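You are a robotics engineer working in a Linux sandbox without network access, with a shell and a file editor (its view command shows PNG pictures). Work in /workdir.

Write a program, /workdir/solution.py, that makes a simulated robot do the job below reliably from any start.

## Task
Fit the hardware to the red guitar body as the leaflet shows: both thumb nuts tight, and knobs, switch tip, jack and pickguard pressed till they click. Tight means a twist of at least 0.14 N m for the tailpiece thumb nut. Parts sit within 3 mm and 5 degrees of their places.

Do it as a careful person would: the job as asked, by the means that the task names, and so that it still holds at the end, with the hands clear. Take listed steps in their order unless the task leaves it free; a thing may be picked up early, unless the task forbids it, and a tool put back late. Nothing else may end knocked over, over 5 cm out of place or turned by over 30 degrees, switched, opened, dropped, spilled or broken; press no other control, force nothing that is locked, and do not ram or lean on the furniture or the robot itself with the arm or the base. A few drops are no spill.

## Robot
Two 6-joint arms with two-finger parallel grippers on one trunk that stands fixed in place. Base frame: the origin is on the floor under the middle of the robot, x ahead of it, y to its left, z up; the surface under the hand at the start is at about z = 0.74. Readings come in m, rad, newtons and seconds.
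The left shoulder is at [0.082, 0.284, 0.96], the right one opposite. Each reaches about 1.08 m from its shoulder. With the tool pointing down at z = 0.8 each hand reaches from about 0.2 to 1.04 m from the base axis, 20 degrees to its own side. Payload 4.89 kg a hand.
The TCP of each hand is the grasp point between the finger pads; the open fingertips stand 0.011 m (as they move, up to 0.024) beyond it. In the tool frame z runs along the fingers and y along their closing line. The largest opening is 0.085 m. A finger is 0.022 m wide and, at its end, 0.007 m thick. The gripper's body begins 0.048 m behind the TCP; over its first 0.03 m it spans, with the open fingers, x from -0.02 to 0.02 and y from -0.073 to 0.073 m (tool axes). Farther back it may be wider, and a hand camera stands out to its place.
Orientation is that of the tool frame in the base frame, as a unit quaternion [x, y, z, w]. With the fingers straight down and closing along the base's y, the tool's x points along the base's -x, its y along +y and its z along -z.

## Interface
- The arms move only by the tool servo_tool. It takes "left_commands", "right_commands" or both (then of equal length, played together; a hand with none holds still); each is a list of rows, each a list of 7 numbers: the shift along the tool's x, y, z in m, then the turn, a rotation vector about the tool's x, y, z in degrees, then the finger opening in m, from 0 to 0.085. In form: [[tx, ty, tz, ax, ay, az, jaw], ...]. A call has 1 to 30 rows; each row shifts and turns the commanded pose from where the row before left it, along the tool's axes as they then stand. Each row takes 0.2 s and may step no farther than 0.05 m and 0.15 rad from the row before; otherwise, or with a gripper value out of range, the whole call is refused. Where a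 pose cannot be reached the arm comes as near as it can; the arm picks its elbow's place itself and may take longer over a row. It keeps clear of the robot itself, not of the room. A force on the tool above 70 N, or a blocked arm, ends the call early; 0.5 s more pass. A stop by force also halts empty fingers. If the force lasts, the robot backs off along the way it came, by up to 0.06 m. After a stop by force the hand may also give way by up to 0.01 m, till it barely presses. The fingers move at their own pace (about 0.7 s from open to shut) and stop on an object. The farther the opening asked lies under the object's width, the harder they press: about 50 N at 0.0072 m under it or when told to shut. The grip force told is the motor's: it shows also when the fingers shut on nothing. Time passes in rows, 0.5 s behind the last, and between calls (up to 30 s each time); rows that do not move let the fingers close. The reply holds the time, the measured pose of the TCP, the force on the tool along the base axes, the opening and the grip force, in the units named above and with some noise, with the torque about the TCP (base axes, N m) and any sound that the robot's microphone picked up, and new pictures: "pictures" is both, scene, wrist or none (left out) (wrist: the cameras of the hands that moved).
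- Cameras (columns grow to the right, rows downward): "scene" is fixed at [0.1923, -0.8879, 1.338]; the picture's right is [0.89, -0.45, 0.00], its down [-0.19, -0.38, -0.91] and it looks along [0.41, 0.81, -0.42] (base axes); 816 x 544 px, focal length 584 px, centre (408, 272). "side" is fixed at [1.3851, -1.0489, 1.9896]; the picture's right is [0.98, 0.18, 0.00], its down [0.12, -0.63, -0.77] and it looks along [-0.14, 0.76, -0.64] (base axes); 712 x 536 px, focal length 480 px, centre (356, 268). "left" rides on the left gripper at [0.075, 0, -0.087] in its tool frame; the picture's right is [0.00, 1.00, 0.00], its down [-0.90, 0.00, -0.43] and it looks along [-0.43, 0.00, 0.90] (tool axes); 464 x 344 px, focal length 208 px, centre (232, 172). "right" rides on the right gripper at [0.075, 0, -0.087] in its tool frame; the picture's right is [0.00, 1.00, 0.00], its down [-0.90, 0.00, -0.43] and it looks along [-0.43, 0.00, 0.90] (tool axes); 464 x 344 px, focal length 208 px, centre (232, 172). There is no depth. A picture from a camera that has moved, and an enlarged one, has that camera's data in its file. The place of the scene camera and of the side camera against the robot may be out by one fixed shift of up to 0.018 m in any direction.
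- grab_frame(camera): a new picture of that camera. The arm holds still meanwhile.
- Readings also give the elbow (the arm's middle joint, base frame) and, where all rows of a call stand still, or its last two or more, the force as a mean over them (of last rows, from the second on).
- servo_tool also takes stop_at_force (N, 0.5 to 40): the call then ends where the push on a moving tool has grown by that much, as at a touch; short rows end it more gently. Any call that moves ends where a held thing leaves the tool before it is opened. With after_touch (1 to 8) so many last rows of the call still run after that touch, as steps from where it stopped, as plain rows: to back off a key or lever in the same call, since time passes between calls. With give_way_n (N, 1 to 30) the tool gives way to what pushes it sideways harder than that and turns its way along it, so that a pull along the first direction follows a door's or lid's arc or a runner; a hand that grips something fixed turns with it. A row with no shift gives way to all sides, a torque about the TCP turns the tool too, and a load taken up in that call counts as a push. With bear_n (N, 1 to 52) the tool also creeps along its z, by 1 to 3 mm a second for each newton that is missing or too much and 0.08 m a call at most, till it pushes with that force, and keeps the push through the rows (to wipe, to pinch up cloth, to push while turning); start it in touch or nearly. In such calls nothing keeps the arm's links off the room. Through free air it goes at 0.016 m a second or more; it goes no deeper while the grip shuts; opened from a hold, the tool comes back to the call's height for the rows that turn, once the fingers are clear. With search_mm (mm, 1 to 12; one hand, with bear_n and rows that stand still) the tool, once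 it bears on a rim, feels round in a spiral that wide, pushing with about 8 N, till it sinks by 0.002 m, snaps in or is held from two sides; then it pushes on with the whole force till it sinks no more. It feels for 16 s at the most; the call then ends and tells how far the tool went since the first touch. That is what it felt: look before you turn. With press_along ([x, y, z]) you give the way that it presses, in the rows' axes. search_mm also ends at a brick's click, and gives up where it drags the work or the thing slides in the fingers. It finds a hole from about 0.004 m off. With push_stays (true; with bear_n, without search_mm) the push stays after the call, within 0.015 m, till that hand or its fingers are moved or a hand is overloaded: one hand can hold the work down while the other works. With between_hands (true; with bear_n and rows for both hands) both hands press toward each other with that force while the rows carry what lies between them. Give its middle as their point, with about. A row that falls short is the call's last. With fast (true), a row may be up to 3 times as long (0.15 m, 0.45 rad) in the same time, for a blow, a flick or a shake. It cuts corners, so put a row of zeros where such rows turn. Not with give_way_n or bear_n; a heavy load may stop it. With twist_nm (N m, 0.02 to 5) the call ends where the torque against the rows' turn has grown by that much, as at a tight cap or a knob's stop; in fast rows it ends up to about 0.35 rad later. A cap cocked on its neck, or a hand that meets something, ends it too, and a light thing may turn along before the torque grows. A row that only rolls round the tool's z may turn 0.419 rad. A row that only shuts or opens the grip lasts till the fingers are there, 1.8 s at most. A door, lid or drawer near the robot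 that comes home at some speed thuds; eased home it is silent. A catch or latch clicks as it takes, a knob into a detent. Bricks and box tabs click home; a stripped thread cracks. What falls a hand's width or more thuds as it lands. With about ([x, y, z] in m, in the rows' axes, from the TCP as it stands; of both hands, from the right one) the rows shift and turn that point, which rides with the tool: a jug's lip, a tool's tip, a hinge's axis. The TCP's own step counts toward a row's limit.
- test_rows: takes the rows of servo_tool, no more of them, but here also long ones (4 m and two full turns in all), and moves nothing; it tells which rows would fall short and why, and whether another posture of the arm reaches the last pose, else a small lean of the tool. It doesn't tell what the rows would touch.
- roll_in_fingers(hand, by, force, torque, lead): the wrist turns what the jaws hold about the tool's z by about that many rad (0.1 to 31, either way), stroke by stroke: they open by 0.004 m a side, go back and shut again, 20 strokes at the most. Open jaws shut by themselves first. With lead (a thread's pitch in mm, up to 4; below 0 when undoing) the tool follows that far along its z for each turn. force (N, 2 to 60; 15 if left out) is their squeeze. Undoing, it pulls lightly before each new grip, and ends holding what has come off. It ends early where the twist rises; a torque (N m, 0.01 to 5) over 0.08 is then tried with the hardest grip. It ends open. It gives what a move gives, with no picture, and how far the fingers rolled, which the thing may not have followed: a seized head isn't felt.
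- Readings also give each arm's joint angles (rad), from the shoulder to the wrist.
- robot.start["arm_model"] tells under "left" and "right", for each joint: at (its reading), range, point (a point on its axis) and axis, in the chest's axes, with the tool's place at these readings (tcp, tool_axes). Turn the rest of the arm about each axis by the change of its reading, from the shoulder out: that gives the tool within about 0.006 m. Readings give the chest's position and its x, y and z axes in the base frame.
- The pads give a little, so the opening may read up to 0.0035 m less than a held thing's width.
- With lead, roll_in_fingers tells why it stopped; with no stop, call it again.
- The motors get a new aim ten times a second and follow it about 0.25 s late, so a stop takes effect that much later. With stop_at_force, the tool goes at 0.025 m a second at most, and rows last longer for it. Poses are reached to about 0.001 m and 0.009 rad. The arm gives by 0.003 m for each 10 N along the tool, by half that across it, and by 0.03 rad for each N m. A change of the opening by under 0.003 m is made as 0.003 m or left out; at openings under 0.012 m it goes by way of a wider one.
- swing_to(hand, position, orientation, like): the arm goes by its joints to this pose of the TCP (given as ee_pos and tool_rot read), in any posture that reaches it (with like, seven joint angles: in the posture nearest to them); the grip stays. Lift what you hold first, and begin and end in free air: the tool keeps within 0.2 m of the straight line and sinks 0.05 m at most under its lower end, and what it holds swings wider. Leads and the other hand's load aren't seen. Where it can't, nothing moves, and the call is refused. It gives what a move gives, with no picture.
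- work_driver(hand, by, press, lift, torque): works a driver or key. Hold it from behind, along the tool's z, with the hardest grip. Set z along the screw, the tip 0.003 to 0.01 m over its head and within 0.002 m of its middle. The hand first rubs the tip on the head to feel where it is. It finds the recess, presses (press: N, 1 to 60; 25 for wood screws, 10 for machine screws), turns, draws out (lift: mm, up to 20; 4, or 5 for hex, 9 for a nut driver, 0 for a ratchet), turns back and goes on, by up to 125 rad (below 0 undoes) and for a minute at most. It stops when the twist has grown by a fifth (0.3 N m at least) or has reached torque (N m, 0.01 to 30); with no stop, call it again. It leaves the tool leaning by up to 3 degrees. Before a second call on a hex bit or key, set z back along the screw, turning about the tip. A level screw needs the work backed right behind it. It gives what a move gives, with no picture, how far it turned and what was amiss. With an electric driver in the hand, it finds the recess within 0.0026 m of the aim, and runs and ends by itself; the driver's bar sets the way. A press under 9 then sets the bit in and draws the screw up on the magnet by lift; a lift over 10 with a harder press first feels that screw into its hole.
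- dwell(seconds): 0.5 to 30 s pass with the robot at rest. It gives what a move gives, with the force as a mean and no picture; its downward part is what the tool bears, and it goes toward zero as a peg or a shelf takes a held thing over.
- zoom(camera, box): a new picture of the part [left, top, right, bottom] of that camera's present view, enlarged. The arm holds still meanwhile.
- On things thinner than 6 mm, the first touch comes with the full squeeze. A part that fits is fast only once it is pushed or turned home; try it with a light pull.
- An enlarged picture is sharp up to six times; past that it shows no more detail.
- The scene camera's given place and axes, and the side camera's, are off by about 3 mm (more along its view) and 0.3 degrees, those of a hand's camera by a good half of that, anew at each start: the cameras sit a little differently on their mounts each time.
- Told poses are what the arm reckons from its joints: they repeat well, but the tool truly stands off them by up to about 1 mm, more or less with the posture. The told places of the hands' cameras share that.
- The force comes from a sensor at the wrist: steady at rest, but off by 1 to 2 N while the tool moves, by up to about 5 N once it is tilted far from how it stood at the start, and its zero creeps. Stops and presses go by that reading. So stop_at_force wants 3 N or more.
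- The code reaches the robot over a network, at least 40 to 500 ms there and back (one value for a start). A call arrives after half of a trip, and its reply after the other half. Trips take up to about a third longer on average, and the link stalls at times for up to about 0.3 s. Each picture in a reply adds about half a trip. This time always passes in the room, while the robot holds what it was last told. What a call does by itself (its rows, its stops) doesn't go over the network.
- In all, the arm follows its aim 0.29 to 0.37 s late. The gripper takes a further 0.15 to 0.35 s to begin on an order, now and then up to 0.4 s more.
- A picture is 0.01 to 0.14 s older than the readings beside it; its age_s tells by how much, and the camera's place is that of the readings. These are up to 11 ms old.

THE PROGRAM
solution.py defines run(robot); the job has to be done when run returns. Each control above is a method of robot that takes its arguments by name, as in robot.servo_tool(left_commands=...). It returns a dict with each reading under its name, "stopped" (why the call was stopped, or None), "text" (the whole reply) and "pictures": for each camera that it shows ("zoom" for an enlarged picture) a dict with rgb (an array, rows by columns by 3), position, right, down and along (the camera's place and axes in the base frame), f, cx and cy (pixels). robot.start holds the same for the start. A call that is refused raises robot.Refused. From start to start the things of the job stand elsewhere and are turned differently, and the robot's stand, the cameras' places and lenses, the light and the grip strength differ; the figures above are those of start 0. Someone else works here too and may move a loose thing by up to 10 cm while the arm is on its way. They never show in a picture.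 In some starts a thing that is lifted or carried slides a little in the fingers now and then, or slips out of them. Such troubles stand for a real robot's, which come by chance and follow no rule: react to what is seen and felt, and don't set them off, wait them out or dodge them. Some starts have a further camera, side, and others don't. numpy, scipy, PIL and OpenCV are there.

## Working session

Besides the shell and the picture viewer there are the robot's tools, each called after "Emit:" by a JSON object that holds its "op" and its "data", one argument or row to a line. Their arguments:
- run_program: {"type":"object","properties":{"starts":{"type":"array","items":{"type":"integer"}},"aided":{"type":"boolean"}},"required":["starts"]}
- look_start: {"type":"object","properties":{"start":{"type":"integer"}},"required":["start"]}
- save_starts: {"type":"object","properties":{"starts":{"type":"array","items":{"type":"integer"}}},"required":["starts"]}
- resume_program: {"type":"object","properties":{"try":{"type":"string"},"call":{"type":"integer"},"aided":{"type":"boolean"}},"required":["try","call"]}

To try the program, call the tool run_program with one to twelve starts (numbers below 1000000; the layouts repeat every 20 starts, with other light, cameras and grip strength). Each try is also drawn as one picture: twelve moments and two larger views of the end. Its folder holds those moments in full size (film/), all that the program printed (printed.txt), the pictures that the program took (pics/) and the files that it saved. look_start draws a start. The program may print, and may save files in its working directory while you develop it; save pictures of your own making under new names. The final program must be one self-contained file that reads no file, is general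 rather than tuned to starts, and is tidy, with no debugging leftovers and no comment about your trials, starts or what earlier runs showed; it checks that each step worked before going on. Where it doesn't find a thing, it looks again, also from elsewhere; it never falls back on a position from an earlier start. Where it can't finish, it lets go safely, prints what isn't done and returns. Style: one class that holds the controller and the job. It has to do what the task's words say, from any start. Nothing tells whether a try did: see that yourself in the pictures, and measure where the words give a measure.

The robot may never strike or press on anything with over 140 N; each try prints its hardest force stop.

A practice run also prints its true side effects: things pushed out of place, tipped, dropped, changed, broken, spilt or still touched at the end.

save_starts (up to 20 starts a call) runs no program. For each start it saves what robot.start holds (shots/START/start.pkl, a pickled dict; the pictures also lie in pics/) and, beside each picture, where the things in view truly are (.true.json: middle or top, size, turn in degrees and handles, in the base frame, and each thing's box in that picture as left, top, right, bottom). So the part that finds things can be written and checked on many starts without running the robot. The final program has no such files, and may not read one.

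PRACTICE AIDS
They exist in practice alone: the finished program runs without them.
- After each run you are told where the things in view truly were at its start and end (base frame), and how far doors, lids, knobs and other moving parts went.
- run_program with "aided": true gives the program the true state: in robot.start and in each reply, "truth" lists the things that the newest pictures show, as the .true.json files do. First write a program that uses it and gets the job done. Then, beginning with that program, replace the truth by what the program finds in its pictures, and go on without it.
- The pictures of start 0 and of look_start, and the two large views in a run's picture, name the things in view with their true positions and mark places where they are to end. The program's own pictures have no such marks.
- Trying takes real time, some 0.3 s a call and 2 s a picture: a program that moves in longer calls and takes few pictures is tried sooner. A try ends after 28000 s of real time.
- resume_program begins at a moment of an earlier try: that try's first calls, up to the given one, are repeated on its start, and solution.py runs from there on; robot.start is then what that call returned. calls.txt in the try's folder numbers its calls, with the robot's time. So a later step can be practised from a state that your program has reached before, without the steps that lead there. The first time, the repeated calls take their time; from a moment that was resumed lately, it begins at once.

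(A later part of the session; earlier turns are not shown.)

```bash
cd /workdir && sed -n 1,290p src/h_steps.py
```

```text
    # ------------------------------------------------------------ looking about

    def station(self, hand, eye, axes):
        """The tool's pose that puts its camera at the eye."""
        return frame(eye - axes @ self.mount[hand][:3, 3], axes)

    def whole_picture(self, hand):
        return self.zoom(hand, np.r_[0, 0, self.camera(hand, np.eye(4)).size])

    def overview(self, hand, attempt):
        """Calibrates the hand's camera and takes a picture of the table from high up."""
        eye = np.array([0.56 + 0.03 * (attempt % 3), (0.17 + 0.03 * attempt) * SIDE[hand], TABLE_HEIGHT + 0.43])
        tool = self.station(hand, eye, pointing_down(-12 * SIDE[hand], 14))
        self.go(hand, self.line(self.tool(hand), tool, 0.04), rest=3)
        self.calibrated[hand] = self.calibrated[hand] or self.calibrate(hand)
        return self.whole_picture(hand)

    def take_bearings(self):
        """Finds the body, the board and the leaflet's stand; tells whether they are there."""
        for attempt in range(6):
            with contextlib.suppress(*TROUBLES):
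                views = [self.overview(hand, attempt) for hand in HANDS]
                if all(self.calibrated.values()) and self.find_body(views) and self.find_bench(views):
                    return True
        return False

    def side_of(self, point):
        return HANDS[int(point[1] < self.bench[1, 3])]

    def scan(self, hand):
        """Pictures of that hand's half of the table from four stations, a little different ones each time."""
        self.use(hand)
        self.jaw[hand] = OPEN
        shift = 0.03 * np.sin(np.array([2.4, -1.1]) * self.scans[hand])
        self.scans[hand] += 1
        width, height = self.camera(hand, np.eye(4)).size
        stations = []
        for out, ahead, tilt in ((0.19, -0.17, 0), (0.19, -0.07, 9), (0.33, -0.07, 9), (0.33, -0.17, 0)):
            eye = self.bench[:3, 3] + (ahead + shift[1], out * SIDE[hand] + shift[0], 0.32)
            self.travel(hand, self.station(hand, eye, pointing_down(0, tilt)), 0.03)
            stations.append([self.zoom(hand, np.array([u, v, u + 0.345, v + 0.345]) * [width, height, width, height])
                             for u, v in itertools.product((0, 0.3275, 0.655), (0, 0.26))])
        return stations

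    def survey(self):
        """Searches anew those halves of the table on which something may have changed."""
        stations = {hand: self.scan(hand) for hand in HANDS if hand in self.stale}
        self.clutter.pop("bumps", None)
        self.search(stations)
        self.stale.clear()

    def search(self, stations):
        spots = self.bench[:3, 3] + at_height(lattice((-0.26, -0.54), (0.3, 0.54), 0.04), BOARD_LEVEL + 0.008)
        halves = {hand: spots[(spots[:, 1] - self.bench[1, 3]) * SIDE[hand] > -0.03] for hand in stations}
        self.sightings = [one for one in self.sightings if self.side_of(one.pose[:3, 3]) not in stations
                          or (one.sure and self.on_body(one.pose[:3, 3]))]
        self.find_parts(sum(stations.values(), []), np.unique(np.vstack(list(halves.values())), axis=0))
        for hand in stations:
            self.clutter[hand] = self.find_cords(stations[hand], halves[hand])
        self.map_terrain()

    def viewpoints(self, hand, target, height, offsets):
        """Tool poses, all turned alike, that put the camera at these offsets (outward, sideways) over the target."""
        heading = heading_of(target - self.shoulder(hand))
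        for back, tilt, rise in ((0, 0, 0), (0.04, 10, 0), (0.08, 20, 0), (0, 0, 0.05), (0.12, 28, 0.02),
                                 (0.16, 34, 0.04), (0.16, 20, 0.1), (0.24, 35, 0.1)):
            eyes = [target + turn("z", heading) @ (out - back, side, height + rise) for out, side in offsets]
            tools = np.array([self.station(hand, eye, pointing_down(heading, tilt)) for eye in eyes])
            if self.room(tools, OPEN, True).min() > 0.02 and self.can_reach(hand, *tools):
                return tools
        raise RuntimeError(f"the {hand} hand has no view of that place")

    def look_round(self, hand, target, *radii):
        """Pictures of a place from three sides, enlarged to each radius."""
        self.use(hand)
        self.jaw[hand] = OPEN
        self.map_terrain()
        views = []
        for tool in self.viewpoints(hand, target, 0.18, ((0.0, 0.075), (-0.085, 0), (0.0, -0.075))):
            self.travel(hand, tool)
            views += [self.zoom_on(hand, target + radius * SIGHTS) for radius in radii]
        return views

    def nearest_hand(self, point):
        return min(HANDS, key=lambda hand: np.linalg.norm(point - self.shoulder(hand)))

    def note(self, kind, pose):
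        """Enters a part whose place is known."""
        self.sightings.append(SimpleNamespace(kind=kind, pose=pose, share=1.0, rating=1.0, sure=True))
        self.assign()

    def forget(self, part):
        """Drops a sighting, and those that lost to it at its place."""
        outline = cKDTree(place(part.pose, part.kind.skin)[:, :2])
        self.sightings = [one for one in self.sightings if one is not part and (
            any(one is other for other in self.loose) or outline.query(one.pose[:2, 3])[0] > 4 * MM)]
        self.assign()

    def lose(self, kind, point):
        """Notes that a part has gone from a place, so that the table round it is searched again."""
        self.lost = SimpleNamespace(kind=kind, point=point)
        self.stale |= {self.side_of(point + (0, aside, 0)) for aside in (-0.08, 0.08)}

    def recognise(self, part, views, spread):
        """The best credible sighting of a loose part in close views of its place, or None."""
        kind, point = part.kind, part.pose[:3, 3]
        seen = self.identify(kind, [[view] for view in views], point, spread)
        if seen and not (seen.rating > 0.12 - 0.04 * self.vain_searches and self.is_vacant(kind, seen.pose, 6 * MM)):
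            seen = None
        again = self.rate(kind, self.fit(kind.model, part.pose, views), views)
        needed = (seen.share if seen else 0.48) + (-0.03 if self.on_body(point) else 0.1)
        return again if part.rating > CLEAR and again.share > needed else seen

    def inspect(self, part):
        """Measures a loose part from close by and returns the hand that looked."""
        kind, point = part.kind, part.pose[:3, 3]
        hand, seen = self.nearest_hand(point), None
        for spread in (0, 0.024):
            views = self.look_round(hand, point, kind.radius + 0.008 + spread)
            self.map_terrain(without=part)
            seen = max(filter(None, (seen, self.recognise(part, views, spread))), default=None, key=self.weight)
            if seen.share > GOOD_FIT if seen else part.rating < CLEAR:
                break
        if seen is None:
            self.sightings = [one for one in self.sightings if one is not part]
            self.assign()
            if part.rating > CLEAR:
                self.lose(kind, point)
            else:
                self.mistaken.append((kind, point))
            raise RuntimeError(f"the {kind.name} is not where it was expected")
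        part.pose, part.rating, part.sure = self.fit(kind.model, seen.pose, views, (1, 0.6, 0.4)), 1.0, True
        return hand

    def choose_part(self, step):
        """A loose part for this step, the one that lies best; searches the table where that is called for."""
        if self.stale:
            self.survey()
        parts = [part for part in self.loose if part.kind is step.kind]
        if parts:
            return min(parts, key=self.awkwardness)
        self.vain_searches += 1
        self.stale = set(HANDS)
        if self.vain_searches % 2 == 0:
            self.mistaken.clear()
            step.placed, step.hand = self.seat_of(step), self.nearest_hand((self.body @ step.seat)[:3, 3])
        raise RuntimeError(f"no {step.kind.name} is in sight")

    def awkwardness(self, part):
        """Prefers the part that was seen clearly and stands upright, near the robot and clear of others."""
        point = part.pose[:3, 3]
        upright = max((part.pose[:3, :3] @ same)[2, 2] for same in part.kind.turns)
        gap = min((np.linalg.norm(other.pose[:3, 3] - point) - other.kind.radius
                   for other in self.loose if other is not part), default=1)
        return point[0] - upright + 10 * max(0.04 - gap, 0) + 0.3 * self.tries_at(part) - 5 * min(part.rating, CLEAR)

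    def tries_at(self, part):
        gaps = [np.linalg.norm(tool[:3, 3] - part.pose[:3, 3]) for tool in self.tried_grips]
        return sum(gap < part.kind.radius + 0.02 for gap in gaps)

    def assembly(self, without=None):
        """The edge model of the body with all that is fitted to it."""
        pieces = body_drawing()
        for step in self.steps:
            if step.fitted is not None and step is not without:
                pieces += [placed(piece, step.fitted[:3, :3], step.fitted[:3, 3] / MM) for piece in step.kind.drawing]
        return edge_model(pieces, 2.0)

    def refit_body(self, views, without=None):
        """Measures the body anew in these pictures."""
        model, seeds, spreads = self.assembly(without), [levelled(self.body)], (3, 3, 1, 0.04, 0.04, 1)
        views = self.covered(views, self.body, [self.slab])
        share, pose = self.best_fit(model, seeds, views, (3, 2, 1.2, 0.8, 0.5), spreads)
        if share < 0.75:
            seeds += [shifted(seeds[0], shift) for shift in lattice((-0.004, -0.004, 0), (0.004, 0.004, 0), 1.0)]
            share, pose = self.best_fit(model, seeds, views, (5, 3, 2, 1.2, 0.8, 0.5), spreads)
        self.body_doubted = share < 0.4
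        if self.body_doubted:
            raise RuntimeError("the body is not where it was expected")
        self.body = pose

    def locate_body(self, hand, near):
        """Measures the body round a place on it, from where the hand now holds a part."""
        held, views = self.held[hand], []
        for side in (-1, 1):
            middle = near + self.tool(hand)[:3, :3] @ (0.02, 0.045 * side, 0)
            views.append(self.zoom_on(hand, middle + lattice((-0.05, -0.05, 0), (0.05, 0.05, 0), 1.0)))
        self.refit_body(self.covered(views, self.tool(hand) @ held.pose, held.kind.model.solids.values()))

    def look_for_body(self, hand):
        """Finds the body again from above."""
        self.use(hand)
        views = []
        for tool in self.viewpoints(hand, self.body[:3, 3], 0.32, ((-0.1, 0.08), (-0.1, -0.08))):
            self.travel(hand, tool, 0.03)
            views.append(self.whole_picture(hand))
        if not self.find_body(views):
            raise RuntimeError("the body is not in sight")
        self.body_doubted = False
        self.map_ground()
        self.map_terrain()

    # ------------------------------------------------------------ taking and setting down

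    def pick(self, part, plan):
        """Grasps the part, after a last look from just behind the grip, and lifts it."""
        hand, kind = plan.hand, part.kind
        self.use(hand)
        self.map_terrain()
        self.jaw[hand] = min(plan.spread + 0.012, OPEN)
        goal = part.pose @ plan.approach
        self.tried_grips.append(goal)
        self.travel(hand, goal @ frame((0, 0, -0.04)), 6 * MM)
        self.servo(hand, [], rest=2)
        view = self.zoom_on(hand, place(part.pose, kind.corners), 10 * MM)
        sight = aligning(UP, unit(part.pose[:3, 3] - view.pose[:3, 3]))
        pose = self.fit(kind.model, part.pose, [view], prior=(part.pose, sight, (3, 3, 0.4, 1.5, 1.5, 4)))
        if self.agreement(kind.model, pose, [view])[0] < 0.36:
            raise RuntimeError(f"the {kind.name} is no longer where it was")
        part.pose = pose
        self.grasp(hand, kind, pose, plan)
        self.forget(part)
        if self.feel(hand, shifted(self.tool(hand), 0.035 * UP), 12, 5 * MM) and not self.is_empty(hand):
            self.servo(hand, self.line(self.tool(hand), pose @ plan.approach, 2 * MM), rest=1)
            self.let_go(hand)
            self.note(kind, pose)
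            raise RuntimeError(f"the {kind.name} is stuck")
        self.measure_held(hand)

    def grasp(self, hand, kind, pose, plan):
        """Brings the open fingers up to a part and shuts them on it."""
        goal = pose @ plan.approach
        self.jaw[hand] = plan.spread
        self.settle(hand, goal @ frame((0, 0, -0.022)))
        if not self.feel(hand, goal, 5, 1.5 * MM):
            self.settle(hand, goal)
        elif self.missed(hand, goal) < 3 * MM:
            self.servo(hand, [shifted(self.tool(hand), 0.6 * MM * UP)], rest=2)
        if self.missed(hand, goal) < 3.6 * MM:
            self.set_jaw(hand, 0.0)
        if self.jaw[hand] or not -4.5 * MM < self.opening(hand) - plan.width < 5 * MM:
            self.set_jaw(hand, plan.spread)
            self.withdraw(hand)
            raise RuntimeError(f"the fingers missed the {kind.name}")
        grip = inverse(plan.grip) @ plan.approach @ inverse(self.tool(hand)) @ pose
        grip[1, 3] = inverse(plan.grip)[1, 3]
        self.held[hand] = SimpleNamespace(kind=kind, pose=grip, width=plan.width, aim=plan.aim, share=0.0, tries=0,
                                          gone=False)

    def push(self, part):
        """Pushes a part a little way with the shut fingers; tells whether there was a way to."""
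        self.tried_grips.append(part.pose)
        plan = self.plan_push(part)
        if plan is None:
            return False
        hand, tool, shift = plan
        self.detours += 1
        self.use(hand)
        self.map_terrain()
        self.set_jaw(hand, 0.0)
        self.travel(hand, shifted(tool, 0.03 * UP), 6 * MM)
        if not self.feel(hand, tool, 5, 2 * MM):
            self.feel(hand, shifted(tool, shift), 8, 2 * MM)
            gone = (self.tool(hand) - tool)[:3, 3] @ unit(shift)
            part.pose = shifted(part.pose, max(gone - 4 * MM, 0) * unit(shift))
            self.glide(hand, shifted(self.tool(hand), -3 * MM * unit(shift)))
        self.glide(hand, shifted(self.tool(hand), 0.04 * UP), 0.01)
        return True

    def make_room(self, part, step):
        """Picks up one of the other parts that hem this one in."""
        outline = cKDTree(place(part.pose, part.kind.corners))
        for other in self.loose:
            gap = outline.query(place(other.pose, other.kind.skin))[0].min()
            if other is not part and other.kind.grips and gap < 0.03:
                plan = self.plan(other, step, self.inspect(other))
                if plan:
                    self.pick(other, plan)
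                    return
        raise RuntimeError(f"no way found to get at the {part.kind.name}")

    def pass_over(self, giver, step):
        """Gives the held part to the other hand, low over the board; tells whether there was a way to."""
        held, taker = self.held[giver], OTHER[giver]
        spots = self.landing_spots(giver, self.tool(giver)[:3, 3], step)
        plan = self.passing(giver, step, inverse(held.pose), held.width, spots)
        held.tries += 1
        if plan is None:
            return False
```

```bash
cd /workdir && sed -n 290,530p src/h_steps.py; cat src/i_job.py src/z_run.py
```

```text
            return False
        self.detours += 1
        self.travel(giver, plan.pose @ inverse(held.pose), 6 * MM)
        self.measure_held(giver)
        try:
            pose = self.measure_offered(giver, plan)
            held.pose = inverse(self.tool(giver)) @ pose
            if self.hands_clash(inverse(held.pose), held.width, plan.grip, plan.spread, 0.5 * MM):
                raise RuntimeError(f"the {held.kind.name} has slid in the fingers")
            self.grasp(taker, held.kind, pose, plan)
            self.let_go(giver)
        finally:
            idle = giver if self.held[taker] else taker
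            self.withdraw(idle, 0.08, 0.02)
            self.park(idle)
        self.measure_held(taker)
        return True

    def measure_offered(self, giver, plan):
        """The pose of the part in the giver's fingers, as the other hand sees it in coming up."""
        held, taker = self.held[giver], OTHER[giver]
        kind, pose, views = held.kind, self.tool(giver) @ held.pose, []
        self.jaw[taker] = min(plan.spread + 0.012, OPEN)
        self.travel(taker, pose @ plan.grip @ frame((0, 0, -0.12)))
        for shift in TAKER_LOOKS:
            self.settle(taker, pose @ plan.grip @ frame(shift))
            views.append(self.zoom_on(taker, place(pose, kind.corners), 12 * MM))
            views[-1].blockers += self.hand_shapes(giver, self.tool(giver))
        seeds = [self.tool(giver) @ slid for slid in self.slides(held, (0, 6, -6), (0, 6), (0, 10, -10))]
        share, pose = self.best_fit(kind.model, seeds, views, (6, 4, 2.5, 1.6, 1, 0.6, 0.4))
        if share < 0.45:
            raise RuntimeError(f"the {kind.name} is not to be seen in the other hand")
        return pose

    @staticmethod
    def slides(held, sideways, outward, leans):
        """The poses that the held part takes in sliding between the pads by these millimetres and degrees."""
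        pads = frame((0, 0, fingertip_reach(held.width) - 4 * MM))
        return [pads @ frame((x * MM, 0, z * MM), turn("y", lean)) @ inverse(pads) @ held.pose
                for x, z, lean in itertools.product(sideways, outward, leans)]

    def withdraw(self, hand, distance=0.035, pace=7 * MM):
        """Draws the empty fingers back along the tool."""
        goal = shifted(self.tool(hand), -distance * self.tool(hand)[:3, 2])
        for _ in range(2):
            if not self.servo(hand, self.line(self.tool(hand), goal, pace))["stopped"]:
                break

    def let_go(self, hand):
        """Opens the fingers just enough and draws them back."""
        self.ease_off(hand)
        self.set_jaw(hand, max(self.held[hand].width, self.opening(hand)) + 6 * MM)
        self.held[hand] = None
        self.withdraw(hand)

    def is_empty(self, hand):
        held = self.held[hand]
        return self.opening(hand) < 3 * MM if held.width > THIN else held.gone

    def measure_held(self, hand):
        """Finds how the part sits in the fingers; tells whether it has slid since it was last seen."""
        held, tool = self.held[hand], self.tool(hand)
        if self.is_empty(hand):
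            raise RuntimeError(f"the {held.kind.name} slipped out of the fingers")
        if held.width < THIN:
            return False
        model = held.kind.model
        view = self.zoom_on(hand, place(tool @ held.pose, held.kind.corners), 9 * MM)
        back = inverse(view.tool)
        view.pose, view.blockers = back @ view.pose, [moved(back, shape) for shape in view.blockers]
        reaches = (1.6, 1, 0.6, 0.4, 0.3)
        share, pose = self.best_fit(model, [held.pose], [view], reaches, (0.8, 0.4, 0.5, 1, 1.5, 1))
        if share < max(held.share - 0.07, 0.65):
            seeds = self.slides(held, (0, 3, -3, 6, -6), (0, 4), (0, 8, -8, 18, -18))
            slid = self.best_fit(model, seeds, [view], reaches, (2, 0.5, 1.5, 2, 6, 2))
            if slid[0] > share + 0.05 + 15 * np.linalg.norm(slid[1][:3, 3] - pose[:3, 3]):
                share, pose = slid
        change = np.linalg.norm(place(pose, held.kind.corners) - place(held.pose, held.kind.corners), axis=1).max()
        held.pose, held.share = pose, share
        return change > 1.2 * MM

    def set_down(self, hand, step):
        """Sets the held part on the board, as nearly upright as the grip allows."""
        held = self.held[hand]
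        self.map_terrain()
        self.detours, step.placed = self.detours + 1, None
        for _ in range(3):
            pose = self.landing_for(hand, step)
            above = shifted(pose, 0.012 * UP) @ inverse(held.pose)
            self.travel(hand, above, 6 * MM)
            self.settle(hand, above)
            if not self.measure_held(hand):
                break
        goal = pose @ inverse(held.pose)
        gap = self.height_over(self.terrain.ground, pose[None], held.kind.skin)[0]
        if self.feel(hand, shifted(goal, -2 * MM * UP) if gap < 0.8 * MM else goal, 4):
            if self.missed(hand, goal) > 7 * MM:
                self.bumped(hand)
            self.servo(hand, [shifted(self.tool(hand), 0.3 * MM * UP)], rest=1)
        pose = self.tool(hand) @ held.pose
        self.let_go(hand)
        self.note(held.kind, pose)

    def landing_for(self, hand, step):
        """The pose in which to let the held part go."""
        held = self.held[hand]
        grip = inverse(held.pose)
        now = self.tool(hand) @ held.pose
        spots = self.landing_spots(hand, now[:3, 3], step)
        for lying in {"aside": (), "lying": (True, False)}.get(held.aim, (False, True))[:1 + held.kind.round]:
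            cost, attitude = self.attitudes(held.kind, grip[None], [held.width], lying)
            pose = self.landing(hand, held.kind, spots, attitude[0], grip, held.width) if np.isfinite(cost[0]) else None
            if pose is not None:
                return pose
        attitude = self.as_it_lies(held.kind, now)
        pose = self.landing(hand, held.kind, spots, attitude, grip, held.width)
        if pose is None:
            pose = self.landing(hand, held.kind, spots, attitude, grip, held.width, 0.02)
        if pose is None:
            raise RuntimeError(f"no place found to set the {held.kind.name} down")
        return pose

    # ------------------------------------------------------------ seating the parts

    def line_up(self, hand, step):
        """Holds the part just over its seat; returns its seated pose, or None if this grip can't seat it."""
        held, kind = self.held[hand], step.kind
        self.map_terrain()
        for _ in range(4):
            seating = self.seating(hand, step, inverse(held.pose), held.width)
            if seating is None:
                return None
            seat = self.seat_of(step) @ seating.turn
            above = shifted(self.body @ seat, (kind.entry + 10) * MM * UP) @ inverse(held.pose)
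            self.travel(hand, above, 6 * MM)
            step.placed, step.hand, step.fast = seat, hand, False
            self.settle(hand, above)
            self.locate_body(hand, (self.body @ seat)[:3, 3])
            if not self.measure_held(hand):
                self.settle(hand, shifted(self.body @ seat, (kind.entry + 3) * MM * UP) @ inverse(held.pose))
                return self.body @ seat
        raise RuntimeError(f"the {kind.name} keeps sliding in the fingers")

    def insert(self, hand, step):
        """Lowers the held part onto its seat, feels it in and lets go; tells whether the grip allowed that."""
        held, kind = self.held[hand], step.kind
        held.tries += 1
        seat = self.line_up(hand, step)
        if seat is None:
            return False
        goal = seat @ inverse(held.pose)
        for force in (6,) if kind.screws else (6, 12):
            self.feel(hand, shifted(goal, -4 * MM * UP), force)
            entered = self.tool(hand)[2, 3] - goal[2, 3] < kind.entry / 2 * MM
            if self.is_empty(hand):
                raise RuntimeError(f"the {kind.name} slipped out of the fingers")
            if entered:
                break
        if kind.screws:
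            step.fast = self.screw_down(hand)
        elif not entered:
            self.bear_down(hand, 20 if kind.clicks else 10, search_mm=3)
        for force in (20, 45):
            if kind.clicks and not step.fast:
                self.bear_down(hand, force)
        self.let_go(hand)
        return True

    def screw_down(self, hand):
        """Turns the nut between the fingers; tells whether it came tight."""
        for _ in range(5):
            reply = self.call("roll_in_fingers", hand=hand, by=12, force=15, torque=NUT_TORQUE, lead=1.0)
            self.jaw[hand] = self.opening(hand)
            if "rose to the torque" in reply["text"]:
                return True
        return False

    def reach_down(self, hand, point, opening, tilts):
        """Brings the fingertips to just above a point and returns the tool's pose for them to be there."""
        self.use(hand)
        self.map_terrain()
        self.jaw[hand] = opening
        heading = heading_of(point - self.shoulder(hand))
        axes = [pointing_down(heading + yaw, tilt) for tilt in tilts for yaw in (0, 30, -30, 60, -60, 90, -90)]
        tools = np.array([frame(point - fingertip_reach(opening) * one[:, 2], one) for one in axes])
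        rooms = self.room(tools, opening)
        for tool, room in zip(tools, rooms):
            if room > min(0, rooms.max()) - 0.5 * MM and self.can_reach(hand, tool):
                self.travel(hand, shifted(tool, 0.022 * UP), 6 * MM)
                self.settle(hand, shifted(tool, 0.012 * UP))
                return tool
        raise RuntimeError(f"the {hand} hand cannot get at that place")

    def press(self, hand, point):
        """Pushes down on a point with the shut fingers."""
        tool = self.reach_down(hand, point, 0.0, (0, 10, 20))
        self.feel(hand, shifted(tool, -4 * MM * UP), 5)
        self.bear_down(hand, 52)
        self.withdraw(hand)

    def tighten(self, hand, point, jammed):
        """Takes hold of a nut on its stud and screws it down, first backing it off if it has jammed."""
        self.feel(hand, self.reach_down(hand, point - 2 * MM * UP, 0.031, (0,)), 5)
        if jammed:
            self.call("roll_in_fingers", hand=hand, by=-6, force=30, torque=2 * NUT_TORQUE, lead=-1.0)
        tight = self.screw_down(hand)
        self.set_jaw(hand, 0.031)
        self.withdraw(hand)
        return tight

    def among_fittings(self, step, views):
        return self.covered(views, self.body, [*self.assembly(without=step).solids.values(), self.slab])

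    def fit_on_seat(self, kind, seat, views):
        """The best (share, pose) for a part that sits on this seat, or has stuck on its way in."""
        reaches = (2.5, 1.5, 1, 0.6, 0.4)
        best = self.best_fit(kind.model, [seat], views, reaches, (2, 2, 1, 0.5, 0.5, 3))
        stuck = [shifted(seat, rise * MM * UP) for rise in np.arange(-1.5, kind.entry + 3, 1.5)]
        foot = frame(kind.corners[:, 2].min() * UP)
        cocked = [shifted(seat @ foot @ frame(rotation=spin(turn("z", around)[:, 0] * lean)) @ inverse(foot), rise * UP)
                  for around, lean, rise in itertools.product(range(0, 360, 45), (0.2, 0.5), (3 * MM, kind.entry * MM))]
        for seeds, spreads, enough in ((stuck, (3, 3, 3, 3, 3, 3), 1), (cocked, (5, 5, 5, 10, 10, 10), 0.5)):
            if best[0] < enough:
                share, pose = self.best_fit(kind.model, seeds, views, reaches, spreads)
                best = (share, pose) if share > best[0] + 0.03 else best
        return best

    def examine(self, step):
        """Looks at a seat and returns the pose of the part on it, in the body's axes, or None."""
        kind = step.kind
        views = self.look_round(step.hand, (self.body @ step.placed)[:3, 3], 0.075, kind.radius + 0.005)
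        self.refit_body(self.covered(views[::2], self.body @ step.placed, kind.model.solids.values()), without=step)
        views = self.among_fittings(step, views[1::2])
        share, pose = self.fit_on_seat(kind, self.body @ step.placed, views)
        return inverse(self.body) @ pose if share > 0.45 and self.has_colour(kind, pose, views) else None

    # ------------------------------------------------------------ the job

    def offsets(self, step, pose):
        """How far a pose lies from the step's seat: sideways, upward and in degrees."""
        seat = self.seat_of(step)
        shift = pose[:3, 3] - seat[:3, 3]
        turned = [seat[:3, :3] @ same for same in step.kind.turns]
        if step.kind.round:
            lean = min(angle(pose[:3, 2], one[:, 2]) for one in turned)
        else:
            lean = min(np.degrees(np.linalg.norm(rotvec(one.T @ pose[:3, :3]))) for one in turned)
        return np.linalg.norm(shift[:2]), shift[2], lean

    def sits_right(self, step, pose):
        aside, above, lean = self.offsets(step, pose)
        return aside < 2 * MM and above < 1.8 * MM and lean < 4.5

    def drive_home(self, step, pose):
        """Screws a nut down, or presses a part till it clicks."""
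        if step.kind.screws:
            step.fast = self.tighten(step.hand, pose[:3, 3], jammed=step.fast)
            return
        for point in step.kind.press_points:
            self.press(step.hand, place(pose, point))
            if step.fast:
                return

    def finish(self, step):
        """Checks what lies on the step's seat and drives it home; a part that sits badly is noted as loose."""
        kind = step.kind
        for tries_left in (3, 2, 1, 0):
            pose = self.examine(step)
            if pose is None:
                self.lose(kind, (self.body @ step.placed)[:3, 3])
                step.placed = None
                raise RuntimeError(f"the {kind.name} is not on its seat")
            aside, above, lean = self.offsets(step, pose)
            step.fast |= not kind.screws and (not kind.clicks or (tries_left < 2 and above < 0.7 * MM))
            if step.fast and self.sits_right(step, pose):
                step.fitted = pose
                return
            entered = aside < 2.5 * MM and lean < 12 and above < (kind.entry - 2.5 * kind.clicks) * MM
            if not (tries_left and entered and (kind.clicks or kind.screws)):
                break
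            self.drive_home(step, self.body @ pose)
        step.placed = None
        self.note(kind, self.body @ pose)
        raise RuntimeError(f"the {kind.name} does not sit right")

    def holder(self):
        return next((hand for hand in HANDS if self.held[hand]), None)

    def advance(self, step):
        """Takes the step's part one move on: into the fingers, the other hand, onto the board or onto its seat."""
        hand = self.holder()
        if self.body_doubted:
            self.look_for_body(hand or HANDS[0])
        elif hand:
            held = self.held[hand]
            onward = {"seat": self.insert, "pass": self.pass_over}.get(held.aim)
            if not (onward and held.tries < 2 and onward(hand, step)):
                self.set_down(hand, step)
        elif step.placed is not None:
            self.finish(step)
        else:
            part = self.choose_part(step)
            plan = self.plan(part, step, self.inspect(part))
            if plan and (self.tries_at(part) % 6 < 5 or self.on_body(part.pose[:3, 3])):
                self.pick(part, plan)
            elif not self.push(part):
                self.make_room(part, step)
        return step.fitted is not None

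    def recover(self):
        """After trouble: notes a part that has left the fingers, and gets the hands into free air."""
        for hand in HANDS:
            held, tool = self.held[hand], self.tool(hand)
            if held:
                self.set_jaw(hand, 0.0)
                if self.is_empty(hand):
                    self.held[hand] = None
                    self.lose(held.kind, tool[:3, 3])
            if self.room_on_way(hand, tool[None])[0] < 0.015:
                self.servo(hand, self.line(tool, shifted(tool, 0.03 * UP), 6 * MM), rest=1)

    def persist(self, action, *arguments):
        """Repeats an action, recovering from its troubles, till it tells that it is done or hope is gone."""
        troubles = self.vain_searches = self.detours = 0
        while troubles + self.detours < 24 and self.vain_searches < 5:
            try:
                if action(*arguments):
                    return True
            except TROUBLES as trouble:
                troubles += 1
                self.report(trouble)
                with contextlib.suppress(*TROUBLES):
                    self.recover()
        return False

    @staticmethod
    def report(trouble):
        print(f"Trying again: {trouble}.")

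    def open_steps(self):
        return [step for step in self.steps if step.fitted is None]

    def fit_all(self):
        return all(self.persist(self.advance, step) for step in self.open_steps())

    def review(self):
        """Looks the guitar over, half by half, and reopens each step whose part is no longer in its place."""
        if self.body_doubted:
            self.look_for_body(HANDS[0])
        for side in (1, -1):
            middle = place(self.body, (0.068 * side - 0.012, -0.025, 0))
            views = self.look_round(self.nearest_hand(middle), middle, 0.085)
            self.refit_body(views)
            for step in self.steps:
                if step.fitted is not None and (step.seat[0, 3] + 0.012) * side > 0 and not self.is_there(step, views):
                    step.placed, step.fitted = step.fitted, None
        return True

    def is_there(self, step, views):
        share, pose = self.fit_on_seat(step.kind, self.body @ step.fitted, self.among_fittings(step, views))
        return step.fast and share > 0.5 and self.sits_right(step, inverse(self.body) @ pose)

    def stand_clear(self):
        """Sets down what is still held and takes both hands out of the way."""
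        if self.holder():
            self.set_down(self.holder(), self.open_steps()[0])
        for hand in HANDS:
            self.park(hand)
        return True

    def work(self):
        if self.take_bearings():
            for reviews_left in (2, 1, 0):
                if self.open_steps() and self.fit_all() and reviews_left:
                    self.persist(self.review)
            self.persist(self.stand_clear)
        undone = ", ".join(step.kind.name for step in self.open_steps())
        print(f"Not fitted: {undone}." if undone else "All the hardware is fitted.")


def run(robot):
    GuitarJob(robot).work()
```

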